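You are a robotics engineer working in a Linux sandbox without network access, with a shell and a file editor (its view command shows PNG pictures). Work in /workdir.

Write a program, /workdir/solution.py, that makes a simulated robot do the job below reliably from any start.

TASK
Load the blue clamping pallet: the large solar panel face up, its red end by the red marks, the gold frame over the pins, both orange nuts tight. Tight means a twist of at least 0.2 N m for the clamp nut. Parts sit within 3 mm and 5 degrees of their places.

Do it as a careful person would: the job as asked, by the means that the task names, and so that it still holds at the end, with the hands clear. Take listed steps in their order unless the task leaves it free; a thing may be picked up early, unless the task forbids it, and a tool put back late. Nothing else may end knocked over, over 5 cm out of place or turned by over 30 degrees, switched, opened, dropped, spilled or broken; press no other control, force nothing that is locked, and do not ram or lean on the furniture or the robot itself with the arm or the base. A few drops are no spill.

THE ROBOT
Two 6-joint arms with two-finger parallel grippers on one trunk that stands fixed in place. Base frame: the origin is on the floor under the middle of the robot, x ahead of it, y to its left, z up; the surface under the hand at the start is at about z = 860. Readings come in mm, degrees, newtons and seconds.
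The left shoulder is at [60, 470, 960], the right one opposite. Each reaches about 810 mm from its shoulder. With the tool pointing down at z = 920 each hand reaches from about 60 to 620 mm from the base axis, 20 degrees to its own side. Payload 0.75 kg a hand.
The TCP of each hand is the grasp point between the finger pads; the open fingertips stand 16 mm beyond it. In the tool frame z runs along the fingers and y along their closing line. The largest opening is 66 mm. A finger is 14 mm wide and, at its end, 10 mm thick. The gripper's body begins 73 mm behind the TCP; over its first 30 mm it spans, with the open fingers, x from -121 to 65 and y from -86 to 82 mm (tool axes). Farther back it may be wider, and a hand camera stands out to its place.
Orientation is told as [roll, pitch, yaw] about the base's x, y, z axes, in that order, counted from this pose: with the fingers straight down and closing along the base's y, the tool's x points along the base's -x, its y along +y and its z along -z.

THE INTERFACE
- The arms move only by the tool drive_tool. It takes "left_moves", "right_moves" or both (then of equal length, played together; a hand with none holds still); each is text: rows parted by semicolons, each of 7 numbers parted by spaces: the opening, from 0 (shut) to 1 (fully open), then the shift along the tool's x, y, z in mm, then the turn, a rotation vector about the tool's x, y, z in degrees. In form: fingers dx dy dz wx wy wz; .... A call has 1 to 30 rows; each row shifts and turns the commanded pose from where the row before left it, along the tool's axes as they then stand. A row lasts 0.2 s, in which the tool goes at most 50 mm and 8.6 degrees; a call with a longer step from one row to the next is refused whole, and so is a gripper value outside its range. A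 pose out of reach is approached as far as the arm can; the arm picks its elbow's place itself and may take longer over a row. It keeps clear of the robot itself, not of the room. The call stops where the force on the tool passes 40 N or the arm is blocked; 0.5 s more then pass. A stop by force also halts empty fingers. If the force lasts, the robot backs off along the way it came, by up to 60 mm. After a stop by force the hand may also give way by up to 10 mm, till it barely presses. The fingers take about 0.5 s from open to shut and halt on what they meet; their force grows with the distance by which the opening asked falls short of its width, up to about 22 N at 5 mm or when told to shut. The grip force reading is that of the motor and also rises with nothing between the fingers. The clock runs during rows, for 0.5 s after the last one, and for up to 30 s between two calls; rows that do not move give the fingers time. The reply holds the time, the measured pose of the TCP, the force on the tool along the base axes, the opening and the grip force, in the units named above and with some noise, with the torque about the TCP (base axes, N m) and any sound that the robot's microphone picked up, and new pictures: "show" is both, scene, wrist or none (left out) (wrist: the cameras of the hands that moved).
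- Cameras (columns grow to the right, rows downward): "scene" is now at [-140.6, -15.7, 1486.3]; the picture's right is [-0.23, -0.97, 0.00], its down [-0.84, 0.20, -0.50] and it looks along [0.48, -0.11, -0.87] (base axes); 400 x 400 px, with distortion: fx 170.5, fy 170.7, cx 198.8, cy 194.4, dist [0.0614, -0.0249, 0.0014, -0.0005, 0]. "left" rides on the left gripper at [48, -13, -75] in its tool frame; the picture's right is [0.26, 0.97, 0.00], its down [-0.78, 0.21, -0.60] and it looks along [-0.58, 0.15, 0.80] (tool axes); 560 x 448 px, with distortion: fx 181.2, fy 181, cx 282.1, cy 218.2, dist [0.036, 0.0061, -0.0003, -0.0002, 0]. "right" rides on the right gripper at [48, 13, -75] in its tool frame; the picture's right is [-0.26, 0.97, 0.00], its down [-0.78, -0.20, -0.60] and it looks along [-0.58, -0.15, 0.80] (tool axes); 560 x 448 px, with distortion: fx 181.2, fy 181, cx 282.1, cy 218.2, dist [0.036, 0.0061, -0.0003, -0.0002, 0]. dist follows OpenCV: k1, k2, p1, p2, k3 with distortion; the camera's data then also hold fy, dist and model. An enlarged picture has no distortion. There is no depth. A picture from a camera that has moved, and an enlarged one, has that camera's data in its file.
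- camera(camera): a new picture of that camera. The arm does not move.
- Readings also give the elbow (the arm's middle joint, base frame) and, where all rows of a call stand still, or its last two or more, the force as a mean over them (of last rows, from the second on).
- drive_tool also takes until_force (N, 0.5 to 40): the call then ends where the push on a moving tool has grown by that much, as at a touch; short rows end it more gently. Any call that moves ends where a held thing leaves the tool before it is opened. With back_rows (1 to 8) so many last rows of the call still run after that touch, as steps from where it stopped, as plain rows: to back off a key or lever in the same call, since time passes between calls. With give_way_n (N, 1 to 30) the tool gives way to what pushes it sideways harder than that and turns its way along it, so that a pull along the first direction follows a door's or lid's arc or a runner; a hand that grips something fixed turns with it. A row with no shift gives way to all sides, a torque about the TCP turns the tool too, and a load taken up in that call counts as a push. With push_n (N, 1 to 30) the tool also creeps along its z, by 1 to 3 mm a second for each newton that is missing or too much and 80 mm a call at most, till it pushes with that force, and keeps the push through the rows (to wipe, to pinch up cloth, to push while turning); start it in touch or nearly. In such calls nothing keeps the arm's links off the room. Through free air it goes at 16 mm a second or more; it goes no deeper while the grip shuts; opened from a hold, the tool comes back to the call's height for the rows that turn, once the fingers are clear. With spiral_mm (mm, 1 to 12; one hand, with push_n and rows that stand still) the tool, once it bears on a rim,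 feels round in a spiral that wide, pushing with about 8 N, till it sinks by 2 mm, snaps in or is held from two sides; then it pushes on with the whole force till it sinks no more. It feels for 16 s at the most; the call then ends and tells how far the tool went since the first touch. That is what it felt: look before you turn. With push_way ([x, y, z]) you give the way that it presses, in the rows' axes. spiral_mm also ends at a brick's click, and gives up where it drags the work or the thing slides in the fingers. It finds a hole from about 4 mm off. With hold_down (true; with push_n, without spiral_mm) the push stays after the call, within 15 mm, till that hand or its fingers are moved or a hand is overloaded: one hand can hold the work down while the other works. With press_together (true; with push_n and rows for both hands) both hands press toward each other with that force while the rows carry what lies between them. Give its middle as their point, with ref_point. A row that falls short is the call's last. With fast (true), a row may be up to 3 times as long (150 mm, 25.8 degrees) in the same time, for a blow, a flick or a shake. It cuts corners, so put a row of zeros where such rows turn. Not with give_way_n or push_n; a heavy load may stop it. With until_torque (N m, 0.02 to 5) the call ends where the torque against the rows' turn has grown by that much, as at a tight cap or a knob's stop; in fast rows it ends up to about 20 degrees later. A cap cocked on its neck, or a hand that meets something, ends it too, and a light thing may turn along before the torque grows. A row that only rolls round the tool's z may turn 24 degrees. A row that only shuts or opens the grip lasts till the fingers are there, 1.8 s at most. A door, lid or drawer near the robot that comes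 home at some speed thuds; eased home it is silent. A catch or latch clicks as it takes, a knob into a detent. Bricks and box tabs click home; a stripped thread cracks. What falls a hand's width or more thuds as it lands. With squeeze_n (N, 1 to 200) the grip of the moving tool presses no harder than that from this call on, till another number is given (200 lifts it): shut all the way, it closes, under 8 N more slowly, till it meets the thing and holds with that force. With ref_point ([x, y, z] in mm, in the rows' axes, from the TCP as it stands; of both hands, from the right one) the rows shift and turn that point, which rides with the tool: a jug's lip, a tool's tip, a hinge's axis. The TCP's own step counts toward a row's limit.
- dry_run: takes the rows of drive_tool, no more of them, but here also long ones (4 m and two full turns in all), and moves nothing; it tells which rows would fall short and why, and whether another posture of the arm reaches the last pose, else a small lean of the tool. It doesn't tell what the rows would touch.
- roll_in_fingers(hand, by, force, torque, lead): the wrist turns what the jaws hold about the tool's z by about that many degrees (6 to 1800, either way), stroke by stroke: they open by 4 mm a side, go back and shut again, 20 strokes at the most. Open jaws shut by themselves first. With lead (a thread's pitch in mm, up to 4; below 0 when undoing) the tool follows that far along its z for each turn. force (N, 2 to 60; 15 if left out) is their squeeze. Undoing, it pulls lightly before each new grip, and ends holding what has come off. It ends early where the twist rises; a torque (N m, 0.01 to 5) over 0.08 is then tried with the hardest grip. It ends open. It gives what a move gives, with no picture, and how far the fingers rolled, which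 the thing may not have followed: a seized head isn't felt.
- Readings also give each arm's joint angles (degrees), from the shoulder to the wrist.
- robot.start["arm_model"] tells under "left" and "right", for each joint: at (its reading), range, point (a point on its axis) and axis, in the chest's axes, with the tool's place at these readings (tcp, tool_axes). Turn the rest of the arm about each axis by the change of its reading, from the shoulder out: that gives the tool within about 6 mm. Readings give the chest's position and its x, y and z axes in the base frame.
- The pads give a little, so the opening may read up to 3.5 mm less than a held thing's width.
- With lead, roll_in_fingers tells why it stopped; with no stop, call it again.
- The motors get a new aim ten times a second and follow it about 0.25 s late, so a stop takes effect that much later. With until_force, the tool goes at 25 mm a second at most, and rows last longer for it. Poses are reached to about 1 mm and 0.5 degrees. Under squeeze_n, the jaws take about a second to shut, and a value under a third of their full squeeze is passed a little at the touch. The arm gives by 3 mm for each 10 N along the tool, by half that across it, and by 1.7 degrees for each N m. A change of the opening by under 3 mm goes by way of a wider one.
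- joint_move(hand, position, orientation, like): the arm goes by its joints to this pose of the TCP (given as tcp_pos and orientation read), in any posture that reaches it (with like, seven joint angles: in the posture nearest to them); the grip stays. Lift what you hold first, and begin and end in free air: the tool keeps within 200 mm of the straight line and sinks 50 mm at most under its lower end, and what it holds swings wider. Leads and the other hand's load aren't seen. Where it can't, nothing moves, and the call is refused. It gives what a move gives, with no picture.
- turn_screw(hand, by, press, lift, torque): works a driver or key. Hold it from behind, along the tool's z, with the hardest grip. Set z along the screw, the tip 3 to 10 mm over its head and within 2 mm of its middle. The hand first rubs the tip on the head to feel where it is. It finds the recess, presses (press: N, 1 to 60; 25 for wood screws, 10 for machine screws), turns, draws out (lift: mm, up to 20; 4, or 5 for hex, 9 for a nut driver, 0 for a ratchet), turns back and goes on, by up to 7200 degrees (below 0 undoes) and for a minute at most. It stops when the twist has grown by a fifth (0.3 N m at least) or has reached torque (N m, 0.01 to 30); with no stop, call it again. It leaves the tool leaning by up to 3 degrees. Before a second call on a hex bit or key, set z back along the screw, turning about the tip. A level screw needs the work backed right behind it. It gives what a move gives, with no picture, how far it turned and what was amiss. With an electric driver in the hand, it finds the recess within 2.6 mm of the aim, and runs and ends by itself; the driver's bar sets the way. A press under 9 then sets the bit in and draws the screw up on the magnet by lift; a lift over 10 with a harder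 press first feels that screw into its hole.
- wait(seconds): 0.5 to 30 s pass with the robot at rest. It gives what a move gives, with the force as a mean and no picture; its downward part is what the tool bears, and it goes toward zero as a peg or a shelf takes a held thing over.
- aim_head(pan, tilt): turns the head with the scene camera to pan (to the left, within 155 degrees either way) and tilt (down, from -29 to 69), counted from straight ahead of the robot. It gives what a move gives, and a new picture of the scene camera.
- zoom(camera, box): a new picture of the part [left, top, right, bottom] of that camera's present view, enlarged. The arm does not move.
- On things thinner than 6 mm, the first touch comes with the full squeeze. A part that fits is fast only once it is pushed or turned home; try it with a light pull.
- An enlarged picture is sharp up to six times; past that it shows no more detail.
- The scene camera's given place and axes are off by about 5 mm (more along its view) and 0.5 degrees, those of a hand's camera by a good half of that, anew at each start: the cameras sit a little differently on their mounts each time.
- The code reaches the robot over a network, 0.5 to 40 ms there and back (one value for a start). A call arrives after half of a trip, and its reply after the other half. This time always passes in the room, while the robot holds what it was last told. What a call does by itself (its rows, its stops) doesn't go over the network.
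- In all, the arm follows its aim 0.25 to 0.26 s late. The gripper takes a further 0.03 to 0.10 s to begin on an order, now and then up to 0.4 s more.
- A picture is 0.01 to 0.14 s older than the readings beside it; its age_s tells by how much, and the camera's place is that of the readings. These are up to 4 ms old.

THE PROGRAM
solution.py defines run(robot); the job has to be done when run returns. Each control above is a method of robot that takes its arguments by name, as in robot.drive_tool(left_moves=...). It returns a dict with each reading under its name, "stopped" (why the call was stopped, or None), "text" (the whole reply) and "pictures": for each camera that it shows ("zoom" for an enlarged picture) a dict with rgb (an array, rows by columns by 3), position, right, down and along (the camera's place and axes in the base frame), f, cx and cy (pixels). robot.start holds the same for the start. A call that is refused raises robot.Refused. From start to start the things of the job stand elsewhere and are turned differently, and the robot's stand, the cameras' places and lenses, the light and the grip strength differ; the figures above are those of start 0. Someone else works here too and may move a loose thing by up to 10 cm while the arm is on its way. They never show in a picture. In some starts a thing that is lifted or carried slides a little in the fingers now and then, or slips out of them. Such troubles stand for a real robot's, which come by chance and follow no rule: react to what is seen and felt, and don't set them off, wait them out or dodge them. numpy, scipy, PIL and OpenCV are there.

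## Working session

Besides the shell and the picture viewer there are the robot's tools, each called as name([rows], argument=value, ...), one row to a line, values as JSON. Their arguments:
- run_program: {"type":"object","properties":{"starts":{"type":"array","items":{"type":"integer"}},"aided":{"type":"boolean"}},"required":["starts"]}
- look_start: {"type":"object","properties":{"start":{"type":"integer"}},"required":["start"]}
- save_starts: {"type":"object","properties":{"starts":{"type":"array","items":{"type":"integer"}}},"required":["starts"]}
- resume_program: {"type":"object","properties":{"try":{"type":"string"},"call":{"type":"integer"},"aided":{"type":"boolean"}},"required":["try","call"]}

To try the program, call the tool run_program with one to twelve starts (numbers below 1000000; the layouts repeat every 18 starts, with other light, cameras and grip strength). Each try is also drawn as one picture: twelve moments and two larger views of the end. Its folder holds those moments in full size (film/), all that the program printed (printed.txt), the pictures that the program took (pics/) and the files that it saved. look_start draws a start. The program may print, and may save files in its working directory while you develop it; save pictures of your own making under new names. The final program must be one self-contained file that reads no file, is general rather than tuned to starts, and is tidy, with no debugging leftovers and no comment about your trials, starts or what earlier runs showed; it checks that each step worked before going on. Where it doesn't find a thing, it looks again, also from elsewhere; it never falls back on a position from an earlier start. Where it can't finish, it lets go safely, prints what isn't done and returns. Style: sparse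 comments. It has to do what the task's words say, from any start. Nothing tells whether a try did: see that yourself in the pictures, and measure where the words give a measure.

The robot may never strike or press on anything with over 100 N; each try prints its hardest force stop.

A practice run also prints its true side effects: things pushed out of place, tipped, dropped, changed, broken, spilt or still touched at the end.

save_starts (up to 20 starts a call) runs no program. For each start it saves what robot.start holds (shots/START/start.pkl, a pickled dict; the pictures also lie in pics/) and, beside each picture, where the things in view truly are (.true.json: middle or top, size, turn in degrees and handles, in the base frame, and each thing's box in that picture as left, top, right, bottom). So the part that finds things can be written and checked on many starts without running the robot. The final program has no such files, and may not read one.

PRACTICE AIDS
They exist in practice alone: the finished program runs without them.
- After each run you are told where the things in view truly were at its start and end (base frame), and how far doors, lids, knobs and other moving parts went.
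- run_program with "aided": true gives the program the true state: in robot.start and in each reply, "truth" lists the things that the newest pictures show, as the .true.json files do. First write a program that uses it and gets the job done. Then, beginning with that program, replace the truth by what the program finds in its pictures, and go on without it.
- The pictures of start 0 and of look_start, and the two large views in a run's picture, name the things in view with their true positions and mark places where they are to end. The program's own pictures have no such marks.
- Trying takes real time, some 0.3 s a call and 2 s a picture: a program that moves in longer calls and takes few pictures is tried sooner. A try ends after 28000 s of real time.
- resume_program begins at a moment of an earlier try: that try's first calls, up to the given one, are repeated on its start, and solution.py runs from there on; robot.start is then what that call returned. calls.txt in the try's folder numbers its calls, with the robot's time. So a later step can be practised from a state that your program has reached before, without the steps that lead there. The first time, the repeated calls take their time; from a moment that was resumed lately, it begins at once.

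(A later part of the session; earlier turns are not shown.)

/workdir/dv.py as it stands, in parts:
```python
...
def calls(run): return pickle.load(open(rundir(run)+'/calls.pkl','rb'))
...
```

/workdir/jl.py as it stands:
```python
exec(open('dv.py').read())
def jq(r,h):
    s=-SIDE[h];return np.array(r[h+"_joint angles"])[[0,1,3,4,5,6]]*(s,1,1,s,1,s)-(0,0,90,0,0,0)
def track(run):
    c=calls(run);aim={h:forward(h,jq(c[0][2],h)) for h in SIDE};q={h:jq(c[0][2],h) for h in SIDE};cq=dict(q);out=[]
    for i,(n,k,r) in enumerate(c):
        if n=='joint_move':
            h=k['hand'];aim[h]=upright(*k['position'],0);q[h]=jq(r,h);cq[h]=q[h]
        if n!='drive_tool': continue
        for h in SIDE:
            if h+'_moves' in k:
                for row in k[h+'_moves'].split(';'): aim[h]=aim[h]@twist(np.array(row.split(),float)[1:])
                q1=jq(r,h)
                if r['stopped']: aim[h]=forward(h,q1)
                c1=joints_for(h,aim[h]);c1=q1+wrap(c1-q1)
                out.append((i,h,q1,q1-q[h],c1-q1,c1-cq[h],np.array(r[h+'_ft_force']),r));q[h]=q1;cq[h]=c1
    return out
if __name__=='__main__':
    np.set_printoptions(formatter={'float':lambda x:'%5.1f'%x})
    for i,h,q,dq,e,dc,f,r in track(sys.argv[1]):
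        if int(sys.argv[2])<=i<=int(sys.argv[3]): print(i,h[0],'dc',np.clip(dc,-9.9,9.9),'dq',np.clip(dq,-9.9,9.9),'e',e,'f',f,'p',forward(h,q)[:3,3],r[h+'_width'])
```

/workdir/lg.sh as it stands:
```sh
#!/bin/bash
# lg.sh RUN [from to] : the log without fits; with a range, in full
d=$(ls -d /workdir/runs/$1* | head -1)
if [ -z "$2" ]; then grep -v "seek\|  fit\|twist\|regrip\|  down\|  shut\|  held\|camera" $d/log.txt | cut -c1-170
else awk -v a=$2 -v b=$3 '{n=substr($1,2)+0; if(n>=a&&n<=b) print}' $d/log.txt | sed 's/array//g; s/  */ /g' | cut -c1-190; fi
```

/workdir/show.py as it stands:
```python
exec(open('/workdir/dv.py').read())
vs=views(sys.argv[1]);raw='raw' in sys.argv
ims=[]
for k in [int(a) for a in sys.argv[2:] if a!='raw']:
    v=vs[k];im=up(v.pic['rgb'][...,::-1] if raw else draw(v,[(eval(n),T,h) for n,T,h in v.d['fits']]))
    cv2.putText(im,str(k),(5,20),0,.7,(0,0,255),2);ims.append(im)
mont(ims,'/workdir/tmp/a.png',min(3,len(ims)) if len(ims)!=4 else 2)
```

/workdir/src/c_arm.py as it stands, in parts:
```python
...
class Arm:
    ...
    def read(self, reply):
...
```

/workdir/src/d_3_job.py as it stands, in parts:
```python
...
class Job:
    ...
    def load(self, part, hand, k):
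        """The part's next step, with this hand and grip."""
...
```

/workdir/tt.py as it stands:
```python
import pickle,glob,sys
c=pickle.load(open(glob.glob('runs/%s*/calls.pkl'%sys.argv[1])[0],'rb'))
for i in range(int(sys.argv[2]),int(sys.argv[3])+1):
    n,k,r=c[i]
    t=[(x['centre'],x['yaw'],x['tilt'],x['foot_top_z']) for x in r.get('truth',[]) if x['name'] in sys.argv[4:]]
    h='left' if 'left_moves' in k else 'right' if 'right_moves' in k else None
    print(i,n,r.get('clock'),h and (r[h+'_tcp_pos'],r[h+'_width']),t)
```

```bash
cd /workdir && for s in 23 36 31 20; do echo == $s; grep "TIGHT\|BRACE\|TROUBLE\|stopped" runs/041_start$s/log.txt | cut -c1-100 | tr -s ' ' | sed 's/TIGHT/T/; s/ 0.0[0-9]$//' | tr '\n' '|' | cut -c1-1500; echo; done; ./lg.sh 041_start31 560 608 | cut -c1-170
```

```text
== 23
#22 TROUBLE the panel is not where it was|#37 TROUBLE the panel cannot be brought to the pallet|#404 BRACE right 23.8 [ 1.72 -0.55 0.45 -0.28 -0.43 0.09] [0.8 1.3 4.3]|#432 T 0.01 False|#456 T 0.04 False|#472 T 0.0 True|#511 T 0.08 False|#549 T 0.16 False|#565 T 0.43 True|#594 BRACE left 23.7 [-0.77 0.07 3.9 0.72 0.69 0.49] [-5.2 2.9 -0.2]|#617 T 0.05 False|#635 T 0.09 False|#653 T 0.15 False|#679 T 0.21 False|#707 T 0.3 False|#732 T 0.45 True|

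== 36
#306 TROUBLE the nut is not where it was|#449 BRACE right 24.1 [ 0.96 -0.2 -0.16 -0.02 0.16 -0.04] [ 0.3 0.1 -0.2]|#478 T 0.03 False|#498 T 0.04 False|#519 T 0.08 False|#539 T 0.03 False|#565 T 0.05 False|#587 T 0.3 True|#620 BRACE left 23.9 [-0.54 1.37 -0.03 0.65 0.79 0.42] [-1. 0. -0.2]|#644 T 0.06 False|#664 T 0.1 False|#685 T 0.11 False|#706 T 0.16 False|#740 T 0.26 False|#765 T 0.26 True|#793 stopped right stopped in row 1 (right hand): the held thing left the tool; the commanded pose i|#793 TROUBLE the right arm was stopped: stopped in row 1 (right hand): the held thing left the tool;|#854 BRACE left 24.1 [-0.4 1.21 -0.46 -0.1 0.4 -0.32] [0.6 0.6 4.4]|#881 T 0.2 True|#895 T 0.29 True|#909 T 0.32 True|

== 31
#375 BRACE right 23.9 [ 0.22 -1.59 -1.07 -0.66 0.18 0.48] [1.7 1.5 2.2]|#406 T 0.02 False|#429 T 0.03 False|#453 T 0.09 False|#475 T 0.14 False|#489 T 0.17 True|#507 T 0.19 True|#526 T 0.31 True|#587 BRACE left 23.8 [ 0.08 0.83 2.66 0.25 0.08 -0.23] [0.8 3.7 7.1]|#590 TROUBLE the nut is not where it was|#607 stopped left stopped in row 14 (left hand): the force on the tool passed its limit at 40 N (the|#607 TROUBLE the left arm was stopped: stopped in row 14 (left hand): the force on the tool passed i|#623 TROUBLE the pallet cannot be found|#635 TROUBLE the pallet cannot be found|#647 TROUBLE the pallet cannot be found|#659 TROUBLE the pallet cannot be found|#671 TROUBLE the pallet cannot be found|#683 TROUBLE the pallet cannot be found|#695 TROUBLE the pallet cannot be found|#707 TROUBLE the pallet cannot be found|#719 TROUBLE the pallet cannot be found|#731 TROUBLE the pallet cannot be found|

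== 20
#427 BRACE right 23.8 [ 0.25 -1.43 0.23 -0.3 0.14 -0.02] [ 0.8 -0.6 3.7]|#455 T 0.04 False|#476 T 0.03 False|#495 T 0.05 False|#513 T 0.05 False|#534 T 0.04 False|#555 T 0.03 False|#574 T 0.03 False|#593 T 0.05 False|#617 T 0.31 False|#635 T 0.4 True|#666 BRACE left 23.8 [ 0.06 -0.32 0.46 -0.2 -0.19 -0.03] [ 1. -2. 1.4]|#690 T 0.11 False|#714 T 0.18 False|#736 T 0.37 True|

#565 seek pallet [(0.43, ([342.66, 31.12, -0.51, 84.03]))]
#565 fit pallet 100 300 0.79 [343.28 31.19 0.06 83.96 -1.07 -0.03] [0.18 0.06 0.17 0.22 0.31 0.12]
#568 seek pallet [(0.24, ([331.86, 34.22, -0.03, 83.94]))]
#568 fit pallet 101 386 0.98 [335.27 33.03 -1.5 83.18 0.52 0.76] [0.12 0.31 0.26 0.19 0.32 0.28]
#569 fit pallet 102 386 0.98 [337.07 35.84 -0.17 83.46 0.19 0.21] [0.14 0.33 0.28 0.19 0.29 0.26]
#569 USE right [ 0. 0.05 -0.37 0.33 -0.56 0.78] [0.32 0.21 0.36 0.15 0.18 0.43] [337.34 36.55 -0.07 83.48 0.15 0.12]
#572 seek pallet [(0.56, ([342.34, 29.55, -0.07, 83.48]))]
#572 fit pallet 103 453 0.96 [343.22 30.7 0.49 83.83 -0.29 0.91] [0.28 0.2 0.34 0.25 0.3 0.13]
#573 fit pallet 104 451 0.94 [343.14 33.16 -0.15 83.98 -0.19 0.82] [0.19 0.13 0.22 0.17 0.21 0.09]
#573 USE left [ 0.04 -0.04 0.18 -1.77 -2.07 3.98] [0.33 0.3 0.48 0.12 0.24 0.38] [343.22 33.28 -0.17 83.99 -0.18 0.76]
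#575 seek pallet [(0.51, ([339.22, 35.28, -0.17, 83.99]))]
#575 fit pallet 105 465 0.75 [338.91 30.54 -1.1 83.52 0.05 0.39] [0.17 0.07 0.11 0.13 0.1 0.07]
#581 fit pallet 106 279 0.58 [339.58 30.98 -1.39 83.9 -0.15 0.24] [0.15 0.07 0.09 0.1 0.08 0.07]
#587 BRACE left 23.8 [ 0.08 0.83 2.66 0.25 0.08 -0.23] [0.8 3.7 7.1]
#587 TAKE nut right 9 [ 0. 0. 5. 0. 0. 90.]
#590 seek nut [(0.0, ([295.46, -59.39, 30.82, 0. ]))]
#590 fit nut 107 0 0.0 [330.46 -24.39 30.82 83.48 0.15 0.12] [15. 15. 4. 0.2 0.2 0.2]
#590 TROUBLE the nut is not where it was
#602 seek pallet [(0.42, ([335., 36., 0., 85.])), (0.02, ([ 343., 80., 0., -100.])), (0.0, ([ 255., 576., 0., -150.]))]
#602 fit pallet 107 596 0.95 [337.99 35.5 0.13 82.12 -0.16 0.19] [0.33 0.68 0.86 0.3 0.42 0.32]
#602 seek board [(0.69, ([ 399., -236., 0., -85.])), (0.28, ([ 395., -186., 0., 90.])), (0.27, ([ 403., -286., 0., -85.]))]
#602 fit board 107 231 0.53 [ 405.31 -234.08 0.35 -85.09 -0.03 0.32] [0.43 1.18 0.98 0.49 0.44 0.46]
#604 seek pallet [(0.31, ([332.99, 36.5 , 0.13, 82.12]))]
#604 fit pallet 108 458 0.91 [335.64 35.91 1.05 79.79 -0.02 0.4 ] [0.14 0.32 0.25 0.19 0.32 0.29]
#605 fit pallet 109 463 0.92 [335.7 35.83 0.61 79.98 -0.08 0.23] [0.12 0.26 0.2 0.16 0.27 0.25]
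#605 USE right [ 0. 0.27 -0.66 0.41 -0.42 0.52] [0.32 0.17 0.29 0.14 0.15 0.4 ] [335.75 36.39 0.33 80.06 -0.07 0.18]
#607 stopped left stopped in row 14 (left hand): the force on the tool passed its limit at 40 N (the readings are from after the stop) (hand on the other arm); the comman
#607 TROUBLE the left arm was stopped: stopped in row 14 (left hand): the force on the tool passed its limit at 40 N (the readings are from after the stop) (hand on the o
```

```bash
cd /workdir && python3 - <<'E'
import pickle,numpy as np
c=pickle.load(open('runs/041_start31/calls.pkl','rb'))
for i in range(584,614):
    n,k,r=c[i]
    if 'left_tcp_pos' in r: print(i,n,list(k)[:1],len(list(k.values())[0].split(';')) if n=='drive_tool' else '',r['left_tcp_pos'],r['left_orientation'],r['left_width'],r['right_tcp_pos'],r['right_orientation'],r['right_width'],(r['stopped'] or '')[:50])
    else: print(i,n)
E
python3 show.py 041_start31 105 106 107 108
```

```text
584 drive_tool ['left_moves'] 1 [339.2, 102.9, 904.5] [-6.0, -51.5, -91.4] 65.7 [188.5, 159.0, 988.3] [-21.6, -22.3, 82.6] 65.9 
585 drive_tool ['left_moves'] 2 [337.8, 101.2, 906.5] [-5.9, -51.7, -91.5] 65.7 [188.6, 159.0, 988.4] [-21.6, -22.3, 82.6] 65.9 
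586 drive_tool ['left_moves'] 2 [337.7, 100.9, 906.1] [-5.4, -52.1, -92.1] 65.7 [188.6, 158.9, 988.4] [-21.6, -22.3, 82.6] 65.9 
587 drive_tool ['left_moves'] 3 [339.1, 101.5, 904.9] [-5.4, -52.1, -91.8] 23.8 [188.7, 158.9, 988.5] [-21.6, -22.3, 82.6] 65.9 
588 drive_tool ['right_moves'] 30 [339.1, 101.4, 904.8] [-5.4, -52.1, -91.8] 23.8 [170.9, 166.7, 991.0] [-23.2, -23.4, 84.6] 38.0 
589 drive_tool ['right_moves'] 4 [339.0, 101.4, 904.8] [-5.3, -52.1, -91.9] 24.0 [166.8, 161.1, 963.8] [-24.1, -19.6, 87.4] 38.0 
590 zoom
591 drive_tool ['right_moves'] 26 [338.9, 101.4, 904.8] [-5.4, -52.2, -91.9] 24.0 [171.3, 168.3, 998.6] [-23.1, -25.1, 83.3] 38.0 
592 drive_tool ['right_moves'] 3 [338.8, 101.4, 904.8] [-5.4, -52.2, -91.9] 24.0 [171.8, 167.3, 997.5] [-23.3, -25.0, 82.8] 47.1 
593 drive_tool ['right_moves'] 2 [338.8, 101.4, 904.8] [-5.5, -52.2, -91.9] 24.0 [177.5, 160.1, 1015.2] [-22.3, -27.5, 78.0] 47.1 
594 drive_tool ['right_moves'] 26 [337.2, 101.5, 902.6] [-5.5, -52.2, -91.9] 23.8 [244.0, -323.9, 1048.4] [-2.7, -7.5, 26.7] 65.6 
595 drive_tool ['left_moves'] 1 [337.6, 101.2, 902.6] [-5.5, -52.3, -91.5] 23.8 [243.9, -324.0, 1048.3] [-2.7, -7.5, 26.7] 65.6 
596 drive_tool ['left_moves'] 3 [337.6, 101.1, 902.4] [-5.6, -52.3, -91.5] 38.8 [243.8, -324.2, 1048.1] [-2.7, -7.5, 26.6] 65.6 
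597 drive_tool ['left_moves'] 3 [336.6, 101.7, 922.9] [-6.5, -51.6, -90.8] 38.8 [243.7, -324.4, 1048.0] [-2.6, -7.3, 26.7] 65.6 
598 drive_tool ['left_moves'] 21 [292.9, 445.9, 1077.6] [1.5, 2.6, -15.7] 65.7 [242.8, -323.7, 1047.2] [-2.6, -7.3, 26.7] 65.6 
599 aim_head ['pan']  [292.3, 447.0, 1078.3] [1.7, 2.6, -15.5] 65.7 [242.7, -323.8, 1047.2] [-2.6, -7.3, 26.7] 65.6 
600 zoom
601 zoom
602 zoom
603 drive_tool ['right_moves'] 17 [292.1, 446.4, 1079.6] [1.8, 2.4, -15.5] 65.7 [223.8, 88.8, 947.7] [-7.8, -4.3, 67.7] 65.6 
604 zoom
605 zoom
606 drive_tool ['right_moves'] 26 [292.3, 446.4, 1079.7] [1.8, 2.4, -15.5] 65.7 [215.6, 99.1, 947.9] [-8.2, -4.7, 68.3] 65.6 
607 drive_tool ['left_moves'] 16 [317.1, 217.9, 1000.7] [4.0, 2.8, -45.3] 60.7 [207.4, 94.5, 933.6] [-8.4, -2.2, 67.5] 65.6 stopped in row 14 (left hand): the force on the to
608 drive_tool ['left_moves'] 1 [319.2, 223.3, 1007.3] [4.6, 1.7, -45.3] 65.3 [209.1, 95.7, 934.6] [-8.4, -2.2, 67.4] 65.6 
609 drive_tool ['left_moves'] 3 [319.0, 223.2, 1007.8] [4.5, 1.7, -45.3] 65.4 [209.0, 95.1, 930.9] [-8.5, -2.1, 67.5] 65.6 
610 drive_tool ['left_moves'] 1 [317.7, 224.2, 1016.2] [4.4, 0.8, -45.3] 65.6 [212.3, 91.7, 926.1] [-8.6, -1.4, 66.9] 65.6 
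611 drive_tool ['left_moves'] 11 [291.6, 450.3, 1087.3] [0.7, 1.0, -16.2] 65.6 [211.3, 94.2, 924.3] [-8.8, -1.3, 66.9] 65.6 
612 aim_head ['pan']  [290.4, 452.3, 1088.6] [0.5, 0.8, -15.9] 65.6 [211.4, 94.2, 924.3] [-8.8, -1.3, 66.9] 65.6 
613 zoom
```

View /workdir/tmp/a.png

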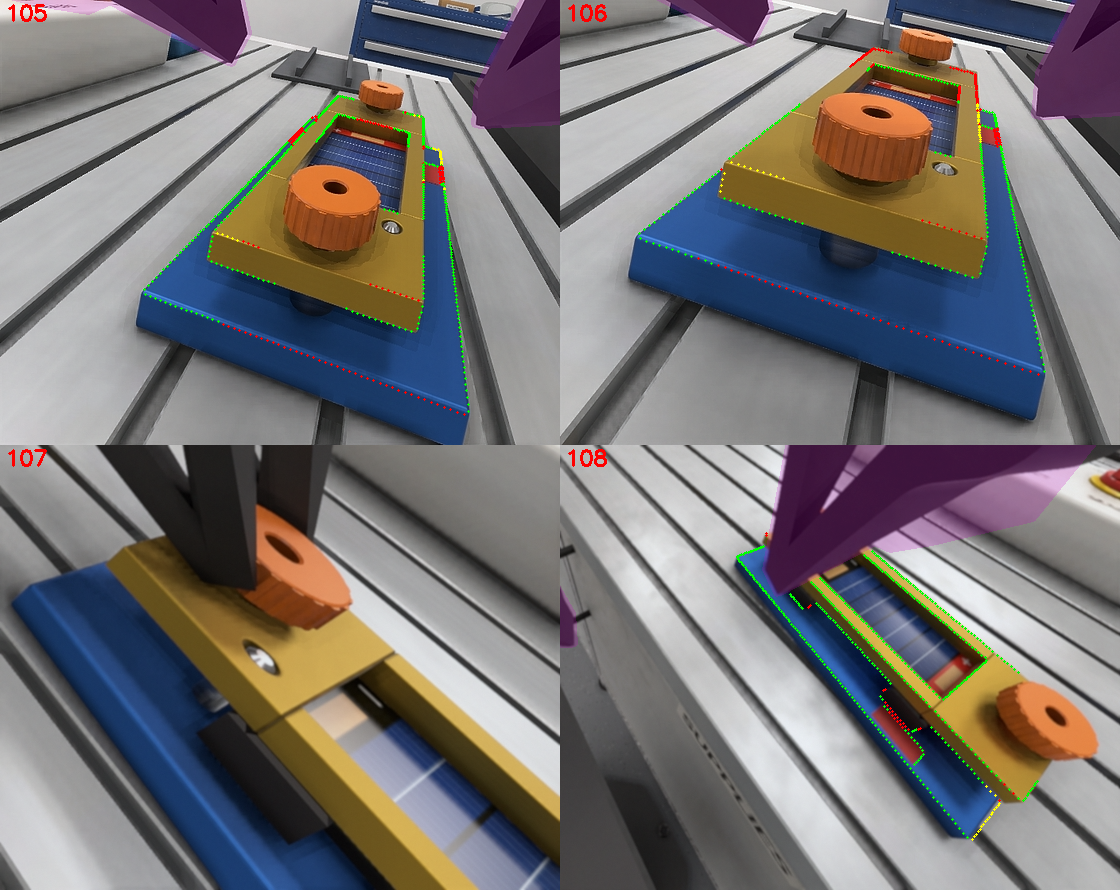

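```bash
cd /workdir && python3 - <<'E'
exec(open('jl.py').read().split("if __name__")[0])
np.set_printoptions(precision=1,suppress=True,linewidth=200)
c=calls('041_start31')
for i,h,q,dq,e,dc,f,r in track('041_start31'):
    if h=='right' and 360<=i<=592: print(i,len(c[i][1]['right_moves'].split(';')),'q',q,'e',e,r['right_tcp_pos'],r['text'][:100].replace('\n',' ') if np.abs(e).max()>4 else '')
E
```

```text
360 1 q [ 62.8  18.7  19.   68.1   2.2 -68.3] e [  0.3   1.7   1.4  95.7   6.6 -95.8] [302.9, 18.9, 918.2] clock: 388.8 left_tcp_pos: [288.7, 446.9, 1079.8] left_orientation: [1.9, 2.8, -15.3] left_ft_force:
361 1 q [ 62.8  18.9  19.   74.7   1.9 -75. ] e [  0.3   2.1   1.5  93.6   9.3 -93.7] [303.1, 19.1, 916.8] clock: 389.6 left_tcp_pos: [288.7, 446.9, 1079.9] left_orientation: [1.9, 2.8, -15.3] left_ft_force:
362 1 q [ 62.8  19.   18.9  77.    1.8 -77.1] e [  0.4   2.6   1.8  93.5  11.8 -93.7] [303.5, 19.3, 916.9] clock: 390.3 left_tcp_pos: [288.7, 446.9, 1079.9] left_orientation: [1.9, 2.8, -15.3] left_ft_force:
363 1 q [ 62.8  19.2  18.6  91.5   1.9 -92.4] e [  0.5   2.9   2.3  80.3  13.9 -79.9] [305.8, 22.9, 916.7] clock: 391.1 left_tcp_pos: [288.6, 447.0, 1080.0] left_orientation: [1.9, 2.7, -15.3] left_ft_force:
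364 1 q [  62.6   19.3   19.7  153.4    4.9 -154.1] e [  0.8   2.6   1.9  19.6  12.7 -18.7] [307.6, 25.2, 922.0] clock: 392.1 left_tcp_pos: [288.6, 447.0, 1080.1] left_orientation: [1.9, 2.7, -15.3] left_ft_force:
365 2 q [  63.3   19.3   19.9  151.6    2.2 -150.7] e [  0.4   0.3   1.7  20.9  12.3 -21.3] [302.3, 20.7, 913.2] clock: 393.0 left_tcp_pos: [288.6, 447.0, 1080.1] left_orientation: [1.9, 2.7, -15.3] left_ft_force:
366 2 q [  63.2   19.6   19.6  134.9    3.1 -135.1] e [  0.1   2.7   0.9  32.5  11.5 -33. ] [301.1, 22.0, 912.4] clock: 394.0 left_tcp_pos: [288.6, 447.0, 1080.2] left_orientation: [1.9, 2.7, -15.3] left_ft_force:
367 1 q [  62.8   19.8   19.3  129.1    2.9 -129.8] e [  0.2   2.7   1.2  40.7  11.9 -40.7] [304.7, 21.8, 912.4] clock: 394.8 left_tcp_pos: [288.5, 447.0, 1080.2] left_orientation: [1.9, 2.7, -15.3] left_ft_force:
368 1 q [  62.8   19.8   19.3  140.7    3.2 -141.3] e [  0.4   2.8   1.7  30.8  12.7 -30.5] [306.3, 22.0, 913.6] clock: 395.7 left_tcp_pos: [289.5, 446.6, 1081.6] left_orientation: [1.9, 2.7, -15.3] left_ft_force:
369 1 q [  62.8   19.8   19.5  147.7    3.2 -147.7] e [  0.5   1.4   2.1  25.8  12.5 -25.7] [306.1, 22.1, 913.1] clock: 396.4 left_tcp_pos: [289.5, 446.7, 1081.6] left_orientation: [1.9, 2.7, -15.3] left_ft_force:
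370 1 q [  62.9   19.8   19.5  155.6    3.1 -155.9] e [  0.5   2.3   1.7  17.8  12.4 -17.9] [306.6, 21.8, 913.0] clock: 397.4 left_tcp_pos: [289.5, 446.7, 1081.7] left_orientation: [1.9, 2.7, -15.3] left_ft_force:
371 1 q [  62.9   19.8   19.6  154.9    3.3 -155.4] e [  0.4   2.2   1.6  17.   12.1 -16.9] [306.1, 21.9, 912.9] clock: 398.1 left_tcp_pos: [289.5, 446.7, 1081.7] left_orientation: [1.9, 2.7, -15.3] left_ft_force:
372 1 q [  62.9   19.8   19.6  154.     3.  -154.3] e [  0.4   2.3   1.4  17.2  12.  -17.1] [305.7, 20.2, 911.5] clock: 398.8 left_tcp_pos: [289.4, 446.7, 1081.8] left_orientation: [1.8, 2.5, -15.1] left_ft_force:
373 1 q [  63.1   20.1   19.7  149.     3.2 -149.1] e [  0.2   2.8   1.2  20.1  11.9 -20.2] [303.2, 23.0, 909.9] clock: 400.0 left_tcp_pos: [289.4, 446.7, 1081.8] left_orientation: [1.8, 2.5, -15.1] left_ft_force:
374 1 q [  63.1   20.1   19.7  164.2    3.9 -164.3] e [ 0.3  2.3  1.5  9.4 12.5 -9.1] [305.2, 21.9, 912.1] clock: 401.0 left_tcp_pos: [289.4, 446.7, 1081.9] left_orientation: [1.8, 2.5, -15.1] left_ft_force:
375 3 q [  63.2   20.1   19.7  167.3    3.9 -167. ] e [ 0.2  2.3  1.5  6.3 12.5 -6.4] [305.2, 21.9, 912.2] clock: 402.3 left_tcp_pos: [289.4, 446.7, 1082.0] left_orientation: [1.8, 2.5, -15.1] left_ft_force:
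531 1 q [  63.3   20.1   19.7  172.8    4.  -172.5] e [ 0.2  1.8  1.5  3.8 13.  -3.4] [306.8, 23.7, 911.1] clock: 536.4 left_tcp_pos: [287.3, 449.5, 1076.2] left_orientation: [1.6, 2.9, -15.5] left_ft_force:
532 3 q [  63.2   20.1   19.7  172.1    4.  -172.2] e [ 0.3  1.8  1.5  4.5 13.  -3.7] [306.7, 22.3, 911.7] clock: 537.5 left_tcp_pos: [287.1, 449.5, 1076.1] left_orientation: [1.6, 2.9, -15.5] left_ft_force:
533 2 q [  63.2   17.7   19.1  176.6    0.2 -176.3] e [ 0.3 -0.3  2.2 -0.9 12.3  0.9] [307.6, 18.6, 928.1] clock: 538.4 left_tcp_pos: [286.9, 449.5, 1076.0] left_orientation: [1.4, 3.1, -15.5] left_ft_force:
534 21 q [  44.2  -20.7   28.8  175.3  -61.7 -171. ] e [ -44.3   -4.2    4.2 -168.4  140.7  148.8] [295.6, -261.6, 1031.9] clock: 541.9 left_tcp_pos: [287.0, 449.6, 1076.5] left_orientation: [1.4, 3.1, -15.5] left_ft_force:
567 15 q [  79.8   47.1  -57.6  163.1  -82.9 -175.1] e [ -19.1  -21.3   39.7 -162.5  156.9  173.8] [223.8, 124.5, 994.7] clock: 583.4 left_tcp_pos: [295.1, 447.0, 1077.6] left_orientation: [2.1, 3.2, -15.6] left_ft_force:
570 29 q [  85.1   56.2  -73.1  157.4  -85.9 -175.5] e [ -85.1  -81.2  106.6 -150.1  164.6  153.3] [191.3, 157.6, 992.6] clock: 586.0 left_tcp_pos: [295.1, 447.0, 1078.1] left_orientation: [2.0, 3.0, -15.5] left_ft_force:
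588 30 q [  87.4   57.7  -75.2  155.7  -85.6 -175.3] e [ -25.8  -25.7   52.4 -149.9  155.2   81. ] [170.9, 166.7, 991.0] clock: 606.3 left_tcp_pos: [339.1, 101.4, 904.8] left_orientation: [-5.4, -52.1, -91.8] left_ft_forc
589 4 q [  87.8   54.2  -63.6  155.5  -80.9 -175.5] e [ -29.2  -24.8   44.5 -154.6  151.2   59.4] [166.8, 161.1, 963.8] clock: 607.0 left_tcp_pos: [339.0, 101.4, 904.8] left_orientation: [-5.3, -52.1, -91.9] left_ft_forc
591 26 q [  87.5   56.4  -73.4  155.   -84.3 -173.2] e [   1.3  -14.1   30.7  174.7  149.  -172.9] [171.3, 168.3, 998.6] clock: 608.0 left_tcp_pos: [338.9, 101.4, 904.8] left_orientation: [-5.4, -52.2, -91.9] left_ft_forc
592 3 q [  87.5   57.2  -75.1  154.8  -85.2 -173.1] e [   1.3  -14.9   32.4  174.9  149.9 -173. ] [171.8, 167.3, 997.5] clock: 609.3 left_tcp_pos: [338.8, 101.4, 904.8] left_orientation: [-5.4, -52.2, -91.9] left_ft_forc
```

```bash
cd /workdir && python3 - <<'E'
exec(open('jl.py').read().split("if __name__")[0])
import re
np.set_printoptions(precision=0,suppress=True,linewidth=200)
for run in ['040_start5','040_start18','041_start23','041_start36','041_start31','041_start20']:
    c=calls(run);L=open('runs/%s/log.txt'%run).read()
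    for i,h in re.findall(r'#(\d+)   BRACE (\w+)',L)[:3]: print(run,i,h,jq(c[int(i)][2],h),c[int(i)][2][h+'_tcp_pos'])
c=calls('041_start31');print([ (j['range']) for j in c[0][2]['arm_model']['left']['joints']] if 'joints' in c[0][2]['arm_model']['left'] else c[0][2]['arm_model']['left'])
E
```

```text
040_start5 418 right [  42.   21.   17.   69.   49. -109.] [314.2, -54.4, 910.5]
040_start5 850 left [-51.  39. -15. -60.  36.  79.] [374.0, -85.9, 912.7]
040_start5 914 left [-49.  39. -15. -61.  43.  84.] [374.4, -72.5, 912.5]
040_start18 395 right [ 64.  17.  23. -18.  -0.  22.] [291.5, 3.1, 909.3]
040_start18 550 right [ 63.  40. -15. -32.  14.  40.] [393.0, 113.6, 908.5]
040_start18 694 right [ 62.  38. -12. -15.  12.  20.] [382.5, 105.3, 907.8]
041_start23 404 right [  59.   14.   28.  135.    7. -137.] [307.3, -24.6, 911.4]
041_start23 594 left [-31.  40. -16. -50.  90. 122.] [374.5, 99.4, 910.7]
041_start36 449 right [ 67.  20.  19. -90.  10. 102.] [309.2, 17.5, 906.7]
041_start36 620 left [-28.  30.   4. -58.  64. 113.] [410.1, 115.5, 901.4]
041_start36 854 left [-36.  15.  27. -73.  42. 113.] [343.8, 107.0, 903.3]
041_start31 375 right [  63.   20.   20.  167.    4. -167.] [305.2, 21.9, 912.2]
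041_start31 587 left [-35.  18.  25. -73.  48. 112.] [339.1, 101.5, 904.9]
041_start20 427 right [  43.   24.   12.   77.   31. -100.] [389.8, -27.6, 911.7]
041_start20 666 left [-32.  21.  18. -66.  46. 111.] [387.1, 111.6, 896.1]
{'at': [49.59, 3.64, 0.0, 78.49, 0.02, 98.43, 49.54], 'range': [[-175.0, 175.0], [-104.0, 70.0], [0.0, 0.0], [2.0, 178.0], [-175.0, 175.0], [-105.0, 126.0], [-175.0, 175.0]], 'point': [[60.0, 470.0, -48.0], [60.0, 470.0, 0.0], [60.0, 470.0, 0.0], [110.9, 410.2, 295.6], [239.3, 259.4, 323.0], [303.5, 184.0, 336.7], [302.8, 184.7, 231.9]], 'axis': [[0.0, 0.0, -1.0], [0.7614, 0.6483, 0.0], [0.0, 0.0, 0.0], [0.7614, 0.6483, 0.0], [-0.6422, 0.7543, -0.1368], [0.7615, 0.6482, -0.0004], [0.0067, -0.0073, 1.0]], 'slides': [False, False, False, False, False, False, False], 'tcp': [302.3, 185.4, 136.9], 'tool_axes': [[-1.0, 0.0001, 0.0059], [0.0001, 1.0, 0.0073], [-0.0059, 0.0073, -1.0]]}
```

```bash
cd /workdir && ./lg.sh 041_start36 755 793 | cut -c1-100 | grep -v "seek"; ./lg.sh 041_start36 868 910 | cut -c1-100 | grep -v "seek"; ./lg.sh 041_start31 476 526 | cut -c1-100 | grep -v "seek"
```

```text
#757 twist -156 T 0.25 w 23.7 h 23.8 ('true', [361.0, 81.0, 878.0], 30.0) (896.0, 62.0) (896.0, -2.0
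#758 twist -150 T 0.20 w 23.7 h 23.8 ('true', [361.0, 81.0, 878.0], 30.0) (896.0, 56.0) (896.0, -2.0
#759 twist -144 T 0.21 w 23.7 h 23.8 ('true', [361.0, 82.0, 878.0], 30.0) (896.0, 50.0) (896.0, -2.0
#760 twist -137 T 0.24 w 23.7 h 23.8 ('true', [361.0, 82.0, 878.0], 29.0) (896.0, 45.0) (896.0, -1.0
#761 twist -132 T 0.26 w 23.7 h 23.8 ('true', [361.0, 83.0, 878.0], 29.0) (896.0, 40.0) (896.0, -2.0
#762 twist -126 T 0.25 w 23.7 h 23.8 ('true', [361.0, 83.0, 878.0], 29.0) (896.0, 34.0) (896.0, -2.0
#763 twist -119 T 0.21 w 23.7 h 23.8 ('true', [361.0, 83.0, 878.0], 29.0) (896.0, 28.0) (896.0, -2.0
#764 twist -114 T 0.26 w 23.7 h 23.8 ('true', [360.0, 83.0, 878.0], 29.0) (896.0, 22.0) (896.0, -2.0
#765 twist -108 T 0.25 w 24.1 h 23.8 ('true', [360.0, 83.0, 878.0], 28.0) (896.0, 20.0) (896.0, -1.0
#765 TIGHT 0.26 True 0.04
#772 fit nut 130 128 0.89 [301.91 53.67 29.04 -0. 0.04 0.23] [0.15 0.11 0.3 0.2 0.2 0.2 ]
#780 regrip [-0.05 -0.11 -4.18 -0.23 0.08 0.17]
#784 twist -155 T 0.16 w 24.1 h 23.8 ('true', [360.0, 84.0, 878.0], 28.0) (896.0, 19.0) (896.0, -2.0
#785 twist -149 T 0.10 w 23.9 h 23.8 ('true', [360.0, 84.0, 878.0], 28.0) (896.0, 19.0) (896.0, -2.0
#786 twist -143 T 0.22 w 23.8 h 23.8 ('true', [359.0, 84.0, 878.0], 28.0) (896.0, 19.0) (896.0, -2.0
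#787 twist -137 T 0.27 w 23.9 h 23.8 ('true', [359.0, 84.0, 878.0], 27.0) (896.0, 17.0) (896.0, -1.0
#788 twist -131 T 0.23 w 24.0 h 23.8 ('true', [359.0, 84.0, 878.0], 27.0) (896.0, 15.0) (896.0, -1.0
#789 twist -125 T 0.19 w 23.8 h 23.8 ('true', [359.0, 83.0, 878.0], 27.0) (896.0, 14.0) (896.0, -1.0
#790 twist -119 T 0.10 w 23.3 h 23.8 ('true', [358.0, 84.0, 878.0], 27.0) (896.0, 14.0) (896.0, -1.0
#791 twist -113 T 0.17 w 23.2 h 23.8 ('true', [358.0, 84.0, 878.0], 27.0) (896.0, 14.0) (896.0, -1.0
#792 twist -106 T 0.00 w 0.2 h 24.0 ('true', [353.0, 82.0, 878.0], 25.0) (896.0, 13.0) (896.0, -1.0)
#793 stopped right stopped in row 1 (right hand): the held thing left the tool; the commanded pose i
#793 TROUBLE the right arm was stopped: stopped in row 1 (right hand): the held thing left the tool;
#872 fit nut 147 135 0.94 [334.95 -24.96 28.54 -0. 0.31 -0.5 ] [0.14 0.07 0.3 0.2 0.2 0.2 ]
#877 regrip [ 0.42 -0.96 0.38 -0.07 0.07 -0. ]
#881 twist 53 T 0.20 w 24.5 h 24.1 ('true', [344.0, 38.0, 878.0], 86.0) (896.0, 11.0) (896.0, -1.0)
#881 TIGHT 0.2 True 0.03
#888 fit nut 148 114 0.79 [335.64 -25.43 29.07 -0. 0.31 -0.5 ] [0.14 0.07 0.27 0.2 0.2 0.2 ]
#889 regrip [ 0.45 -0.1 -1.44 0.06 0.11 0.28]
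#893 twist 39 T 0.19 w 23.4 h 24.1 ('true', [344.0, 38.0, 878.0], 86.0) (896.0, 11.0) (896.0, -1.0)
#894 twist 45 T 0.29 w 23.5 h 24.1 ('true', [344.0, 38.0, 878.0], 86.0) (896.0, 11.0) (896.0, -1.0)
#895 twist 51 T 0.22 w 24.3 h 24.1 ('true', [344.0, 38.0, 878.0], 86.0) (896.0, 11.0) (896.0, -1.0)
#895 TIGHT 0.29 True 0.02
#902 fit nut 149 118 0.82 [335.35 -24.95 28.92 -0. 0.31 -0.5 ] [0.14 0.06 0.25 0.2 0.2 0.2 ]
#903 regrip [-0.44 0.05 -1.47 -0.14 0.35 0.16]
#907 twist 39 T 0.22 w 23.9 h 24.1 ('true', [344.0, 38.0, 878.0], 86.0) (896.0, 11.0) (896.0, -1.0)
#908 twist 45 T 0.32 w 24.0 h 24.1 ('true', [344.0, 38.0, 878.0], 86.0) (896.0, 11.0) (896.0, -1.0)
#909 twist 51 T 0.24 w 24.5 h 24.1 ('true', [344.0, 38.0, 878.0], 86.0) (896.0, 11.0) (896.0, -1.0)
#909 TIGHT 0.32 True 0.02
#482 fit nut 91 123 0.85 [408.51 96.31 27.69 0. 0.36 -0.6 ] [0.11 0.14 0.29 0.2 0.2 0.2 ]
#484 regrip [ 0.56 0.26 -0.61 0.08 0.12 0.18]
#488 twist -142 T 0.17 w 23.9 h 23.9 ('true', [355.0, 63.0, 878.0], 40.0) (895.0, -46.0) (898.0, 0.0
#489 twist -136 T -0.01 w 24.2 h 23.9 ('true', [355.0, 63.0, 878.0], 40.0) (895.0, -51.0) (898.0, 0.
#489 TIGHT 0.17 True 0.01
#496 fit nut 92 128 0.89 [408.51 96.15 27.12 0. 0.36 -0.59] [0.11 0.13 0.28 0.2 0.2 0.2 ]
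#498 regrip [-0.56 -0.01 0.86 -0.06 -0.01 0.03]
#502 twist -155 T 0.00 w 23.8 h 23.9 ('true', [355.0, 63.0, 878.0], 40.0) (895.0, -42.0) (898.0, 0.0
#503 twist -149 T 0.17 w 23.7 h 23.9 ('true', [355.0, 63.0, 878.0], 40.0) (895.0, -46.0) (898.0, 0.0
#504 twist -143 T 0.19 w 23.7 h 23.9 ('true', [355.0, 63.0, 878.0], 40.0) (895.0, -50.0) (898.0, 0.0
#505 twist -138 T 0.19 w 23.8 h 23.9 ('true', [355.0, 63.0, 878.0], 40.0) (895.0, -54.0) (898.0, 0.0
#506 twist -132 T 0.17 w 23.8 h 23.9 ('true', [355.0, 63.0, 878.0], 40.0) (895.0, -59.0) (898.0, 0.0
#507 twist -126 T 0.19 w 24.0 h 23.9 ('true', [355.0, 63.0, 878.0], 40.0) (895.0, -63.0) (898.0, 0.0
#507 TIGHT 0.19 True 0.01
#514 fit nut 93 118 0.82 [409.44 95.37 27.34 0. 0.36 -0.59] [0.1 0.12 0.26 0.2 0.2 0.2 ]
#516 regrip [ 0.04 -0.43 0.95 -0.06 -0.01 0.19]
#520 twist -156 T 0.12 w 24.0 h 23.9 ('true', [355.0, 63.0, 878.0], 40.0) (895.0, -60.0) (898.0, 0.0
#521 twist -150 T 0.02 w 23.8 h 24.0 ('true', [355.0, 63.0, 878.0], 40.0) (895.0, -62.0) (898.0, 0.0
#522 twist -144 T -0.07 w 23.8 h 24.0 ('true', [356.0, 63.0, 878.0], 40.0) (895.0, -63.0) (898.0, 0.
#523 twist -138 T -0.06 w 23.9 h 24.0 ('true', [356.0, 63.0, 878.0], 40.0) (895.0, -62.0) (898.0, 0.
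#524 twist -132 T 0.14 w 23.6 h 24.0 ('true', [356.0, 63.0, 878.0], 40.0) (895.0, -62.0) (898.0, 0.0
#525 twist -126 T 0.31 w 23.6 h 24.0 ('true', [356.0, 63.0, 878.0], 40.0) (895.0, -65.0) (898.0, 0.0
#526 twist -120 T 0.01 w 23.9 h 24.0 ('true', [356.0, 63.0, 878.0], 39.0) (895.0, -68.0) (898.0, 1.0
#526 TIGHT 0.31 True 0.01
```

```bash
cd /workdir && ./lg.sh 041_start36 285 325 | cut -c1-150 | grep -v "seek"; python3 tt.py 041_start36 298 307 "clamp nut" | cut -c1-170;  ./lg.sh 041_start23 15 60 | cut -c1-150 | grep -v "seek"; python3 tt.py 041_start23 17 23 "large solar panel" | cut -c1-170
```

```text
#290 fit pallet 70 378 0.94 [354.77 64.08 0.78 51.76 -0.2 0.94] [0.11 0.12 0.16 0.18 0.22 0.08]
#291 fit nut 71 128 0.89 [391.36 113.33 32.04 -0. 0.62 0.74] [0.12 0.15 0.27 0.2 0.2 0.2 ]
#291 nut at 60.99 1.32 31.94 [354.77 64.08 0.78 51.76 -0.2 0.94] ('true', [362.0, 71.0, 878.0], 52.0) (899.0, -84.0)
#292 regrip [ 0.19 -0.64 0. 0.24 -0.02 -0.32]
#301 fit pallet 72 322 0.93 [355.27 64.74 0.95 51.34 -0.16 0.95] [0.11 0.12 0.16 0.2 0.21 0.08]
#302 fit nut 73 133 0.92 [392. 113.51 30.82 -0. 0.64 0.72] [0.1 0.15 0.26 0.2 0.2 0.2 ]
#302 nut at 60.7 1.4 30.56 [355.27 64.74 0.95 51.34 -0.16 0.95] ('true', [362.0, 71.0, 878.0], 51.0) (898.0, -42.0)
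#303 TAKE nut left 21 [ 0. 0. 5. -0. -0. -150.]
#306 fit nut 74 0 0.0 [437.52 204.46 -0.09 -9.8 0.08 -0. ] [15. 15. 4. 0.2 0.2 0.2]
#306 TROUBLE the nut is not where it was
#314 fit pallet 74 756 0.8 [365. 77.75 0.9 52.03 -0.25 -0.19] [0.58 0.5 0.88 0.32 0.28 0.2 ]
#314 fit nut 74 132 0.83 [474.4 98.08 -0.09 -0. 0.06 0.02] [1.03 0.31 0.99 0.5 0.5 8. ]
#314 fit board 74 231 0.84 [ 344.55 -252.32 0.64 87.51 -1.17 -0.1 ] [0.63 0.76 0.98 0.35 0.46 0.43]
#316 fit pallet 75 396 0.95 [352.08 60.79 -0.14 49.52 -0.49 -0.09] [0.21 0.33 0.34 0.27 0.49 0.31]
#317 fit pallet 76 400 0.94 [351.81 65.39 1.42 49.73 -0.3 0. ] [0.15 0.22 0.23 0.18 0.35 0.22]
#317 USE left [ 0. -0.87 1.08 -2.14 0.22 2.81] [0.32 0.3 0.48 0.13 0.26 0.42] [350.95 66.34 0.72 49.72 -0.24 -0.05]
#319 fit nut 77 125 0.87 [463.51 81.43 -0.02 -0. 0.06 0.01] [0.41 0.4 0.77 0.2 0.2 0.2 ]
#320 fit nut 78 125 0.87 [460.03 80.98 0.43 -0. 0.07 0. ] [0.39 0.39 0.75 0.2 0.2 0.2 ]
#320 TAKE nut left 0 [0. 0. 5. 0. 0. 0.]
#322 fit nut 79 93 0.65 [463.62 81.27 -0.55 0. 0.07 0. ] [0.5 0.15 0.93 0.2 0.2 0.2 ]
298 drive_tool 284.6 ([398.3, 113.2, 910.7], 38.0) [([470.0, 89.0, 867.0], 12.0, 0, [860.0, 874.0]), ([400.0, 118.0, 898.0], 9.0, 0, [891.0, 905.0])]
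299 drive_tool 285.3 ([398.4, 115.0, 912.5], 38.0) [([470.0, 89.0, 867.0], 12.0, 0, [860.0, 874.0]), ([400.0, 118.0, 898.0], 9.0, 0, [891.0, 905.0])]
300 drive_tool 289.0 ([399.6, 115.0, 914.7], 38.0) [([470.0, 89.0, 867.0], 12.0, 0, [860.0, 874.0]), ([400.0, 118.0, 898.0], 9.0, 0, [891.0, 905.0])]
301 zoom None None [([470.0, 89.0, 867.0], 12.0, 0, [860.0, 874.0]), ([400.0, 118.0, 898.0], 9.0, 0, [891.0, 905.0])]
302 zoom None None [([470.0, 89.0, 867.0], 12.0, 0, [860.0, 874.0]), ([400.0, 118.0, 898.0], 9.0, 0, [891.0, 905.0])]
303 drive_tool 290.3 ([399.0, 115.2, 924.2], 38.0) [([470.0, 89.0, 867.0], 12.0, 0, [860.0, 874.0]), ([400.0, 118.0, 898.0], 9.0, 0, [891.0, 905.0])]
304 drive_tool 296.9 ([432.4, 185.0, 924.7], 38.0) [([470.0, 89.0, 867.0], 12.0, 0, [860.0, 874.0]), ([400.0, 118.0, 898.0], 9.0, 0, [891.0, 905.0])]
305 drive_tool 299.4 ([443.5, 206.9, 922.0], 38.0) [([470.0, 89.0, 867.0], 12.0, 0, [860.0, 874.0]), ([400.0, 118.0, 898.0], 9.0, 0, [891.0, 905.0])]
306 zoom None None [([470.0, 89.0, 867.0], 12.0, 0, [860.0, 874.0]), ([400.0, 118.0, 898.0], 9.0, 0, [891.0, 905.0])]
307 drive_tool 300.2 ([443.7, 206.9, 922.0], 38.0) [([470.0, 89.0, 867.0], 12.0, 0, [860.0, 874.0]), ([400.0, 118.0, 898.0], 9.0, 0, [891.0, 905.0])]
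#15 fit pallet 2 473 0.91 [ 337.84 36.83 0.29 -115.09 0.22 0.31] [0.15 0.13 0.29 0.26 0.17 0.09]
#16 fit pallet 3 470 0.91 [ 338.7 37.55 0.27 -114.94 0.13 0.08] [0.11 0.09 0.21 0.19 0.12 0.06]
#16 USE right [ 0. 0.02 -0.19 -0.73 -1.05 -1.05] [0.31 0.45 0.78 0.19 0.41 0.46] [ 338.28 39.06 0.16 -114.06 0.12 0.05]
#18 fit panel 4 426 0.89 [ 344.19 -197.25 8.98 113.15 -13.61 -2.69] [0.04 0.11 0.29 0.42 0.48 0.13]
#19 fit panel 5 423 0.88 [ 344.52 -195.3 9.52 113.26 -13.6 -2.75] [0.04 0.12 0.29 0.41 0.48 0.13]
#20 fit board 6 99 0.52 [ 408.9 -196.65 0.43 90.02 -0.33 0.18] [1.69 1.56 1.68 0.61 0.74 0.83]
#20 TAKE panel right 288 [ 16. 0. -1.83 -15.61 10.91 -178.38]
#22 fit panel 7 32 0.12 [ 312.91 -171.24 9.95 121.19 -13.24 -12.21] [0.5 2.11 2. 4.15 2.16 1.71]
#22 TROUBLE the panel is not where it was
#30 fit pallet 7 642 0.91 [ 335.37 45. 0.37 -113.69 -0.39 0.04] [0.34 0.56 0.83 0.27 0.27 0.2 ]
#30 fit frame 7 773 0.99 [429.22 217.25 0.85 174.19 -0.79 -0.52] [0.79 0.41 0.94 0.35 0.2 0.17]
#30 fit panel 7 243 0.91 [ 289.88 -177.13 -1.02 108.1 -0. -0.57] [4.38 5.44 9.14 2.34 1.75 1. ]
#30 fit nut 7 144 1.0 [291.71 236.52 -0.14 -1.29 0.05 0.02] [0.72 0.47 0.99 0.5 0.5 7.93]
#30 fit nut 7 144 1.0 [338.52 297.1 -0.13 -1.09 0.06 0.04] [0.8 0.56 0.99 0.5 0.5 7.95]
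#30 fit board 7 424 0.87 [ 394.61 -195.52 1.44 102.37 -1.7 -0.22] [0.44 0.67 0.93 0.27 0.27 0.25]
#32 fit pallet 8 478 0.89 [ 337.52 39.32 0.02 -113.97 0.09 -0.02] [0.13 0.07 0.23 0.3 0.15 0.07]
#33 fit pallet 9 488 0.91 [ 337.36 38.35 0.36 -114.03 0.03 -0.02] [0.09 0.05 0.15 0.21 0.11 0.05]
#33 USE right [ 0. 0.03 -0.18 -0.75 -1.06 -1.04] [0.31 0.45 0.78 0.16 0.39 0.46] [ 337.38 38.3 0.19 -114.03 0.03 -0. ]
#35 fit panel 10 330 0.84 [ 291.04 -182.62 0.45 107.63 -0.07 0.02] [0.07 0.2 0.34 0.29 0.37 0.16]
#36 fit panel 11 330 0.84 [ 291.56 -181.24 0.92 107.67 -0.11 -0.04] [0.08 0.2 0.34 0.29 0.37 0.16]
#37 fit board 12 107 0.49 [ 382.29 -204.94 2.34 101.77 -1.08 0.16] [0.3 0.61 0.58 0.28 0.38 0.3 ]
#37 PLAN panel [1056.42 inf inf]
#37 TROUBLE the panel cannot be brought to the pallet
#45 fit pallet 12 644 0.91 [ 335.38 45. 0.36 -113.68 -0.37 0.04] [0.34 0.56 0.83 0.26 0.27 0.2 ]
#45 fit frame 12 773 0.99 [429.23 217.25 0.85 174.18 -0.79 -0.53] [0.79 0.41 0.94 0.35 0.2 0.17]
#45 fit panel 12 128 0.84 [ 290.28 -178.18 -1.7 109.39 -1.4 -3.41] [ 5.39 5.36 10.12 2.4 1.83 1. ]
#45 fit nut 12 144 1.0 [291.72 236.56 -0.14 -0.97 0.05 0.02] [0.72 0.47 0.99 0.5 0.5 7.96]
#45 fit nut 12 144 1.0 [338.55 297.12 -0.14 -1.52 0.07 0.05] [0.8 0.56 0.99 0.5 0.5 7.93]
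#45 fit board 12 424 0.87 [ 394.61 -195.51 1.43 102.37 -1.7 -0.23] [0.44 0.67 0.93 0.27 0.27 0.25]
#47 fit pallet 13 478 0.89 [ 337.47 39.46 -0.72 -113.86 0.06 0.06] [0.12 0.07 0.23 0.31 0.15 0.08]
#48 fit pallet 14 495 0.92 [ 337.58 38.86 -0.05 -114.17 -0.01 -0.03] [0.08 0.05 0.15 0.21 0.11 0.05]
#48 USE right [ 0. -0.01 -0.19 -0.75 -1.07 -1.04] [0.32 0.45 0.78 0.15 0.37 0.46] [ 337.57 38.84 -0.03 -114.17 -0.01 -0.03]
#50 fit panel 15 301 0.83 [ 291.56 -182.18 1.25 107.68 -0.22 -0.14] [0.09 0.23 0.4 0.32 0.39 0.18]
#51 fit panel 16 205 0.73 [ 290.87 -180.17 0.88 107.9 -0.42 -0.06] [0.1 0.31 0.47 0.39 0.47 0.19]
#52 fit board 17 106 0.48 [ 381.69 -203.4 2.24 101.91 -1.32 0.17] [0.32 0.62 0.6 0.27 0.36 0.3 ]
#52 TAKE panel right 347 [ 27. 0. 3.5 46.59 -0. 173.87]
#54 fit panel 18 250 1.0 [ 290.26 -182.03 0.32 107.56 -0.17 -0.65] [0.22 0.04 0.21 0.47 0.19 0.08]
#60 fit panel 19 189 0.98 [ 290.02 -182.43 0.45 107.7 -0.13 -0.48] [0.18 0.03 0.13 0.3 0.12 0.06]
17 drive_tool 23.6 ([289.3, -241.2, 968.7], 65.8) [([338.0, -197.0, 869.0], 114.0, 14, [860.0, 879.0])]
18 zoom None None [([338.0, -197.0, 869.0], 114.0, 14, [860.0, 879.0])]
19 zoom None None [([338.0, -197.0, 869.0], 114.0, 14, [860.0, 879.0])]
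20 zoom None None [([338.0, -197.0, 869.0], 114.0, 14, [860.0, 879.0])]
21 drive_tool 30.0 ([329.3, -181.2, 938.2], 59.0) [([285.0, -183.0, 861.0], 108.0, 0, [860.0, 863.0])]
22 zoom None None [([285.0, -183.0, 861.0], 108.0, 0, [860.0, 863.0])]
23 drive_tool 30.9 ([329.2, -180.9, 938.4], 59.0) [([285.0, -183.0, 861.0], 108.0, 0, [860.0, 863.0])]
```

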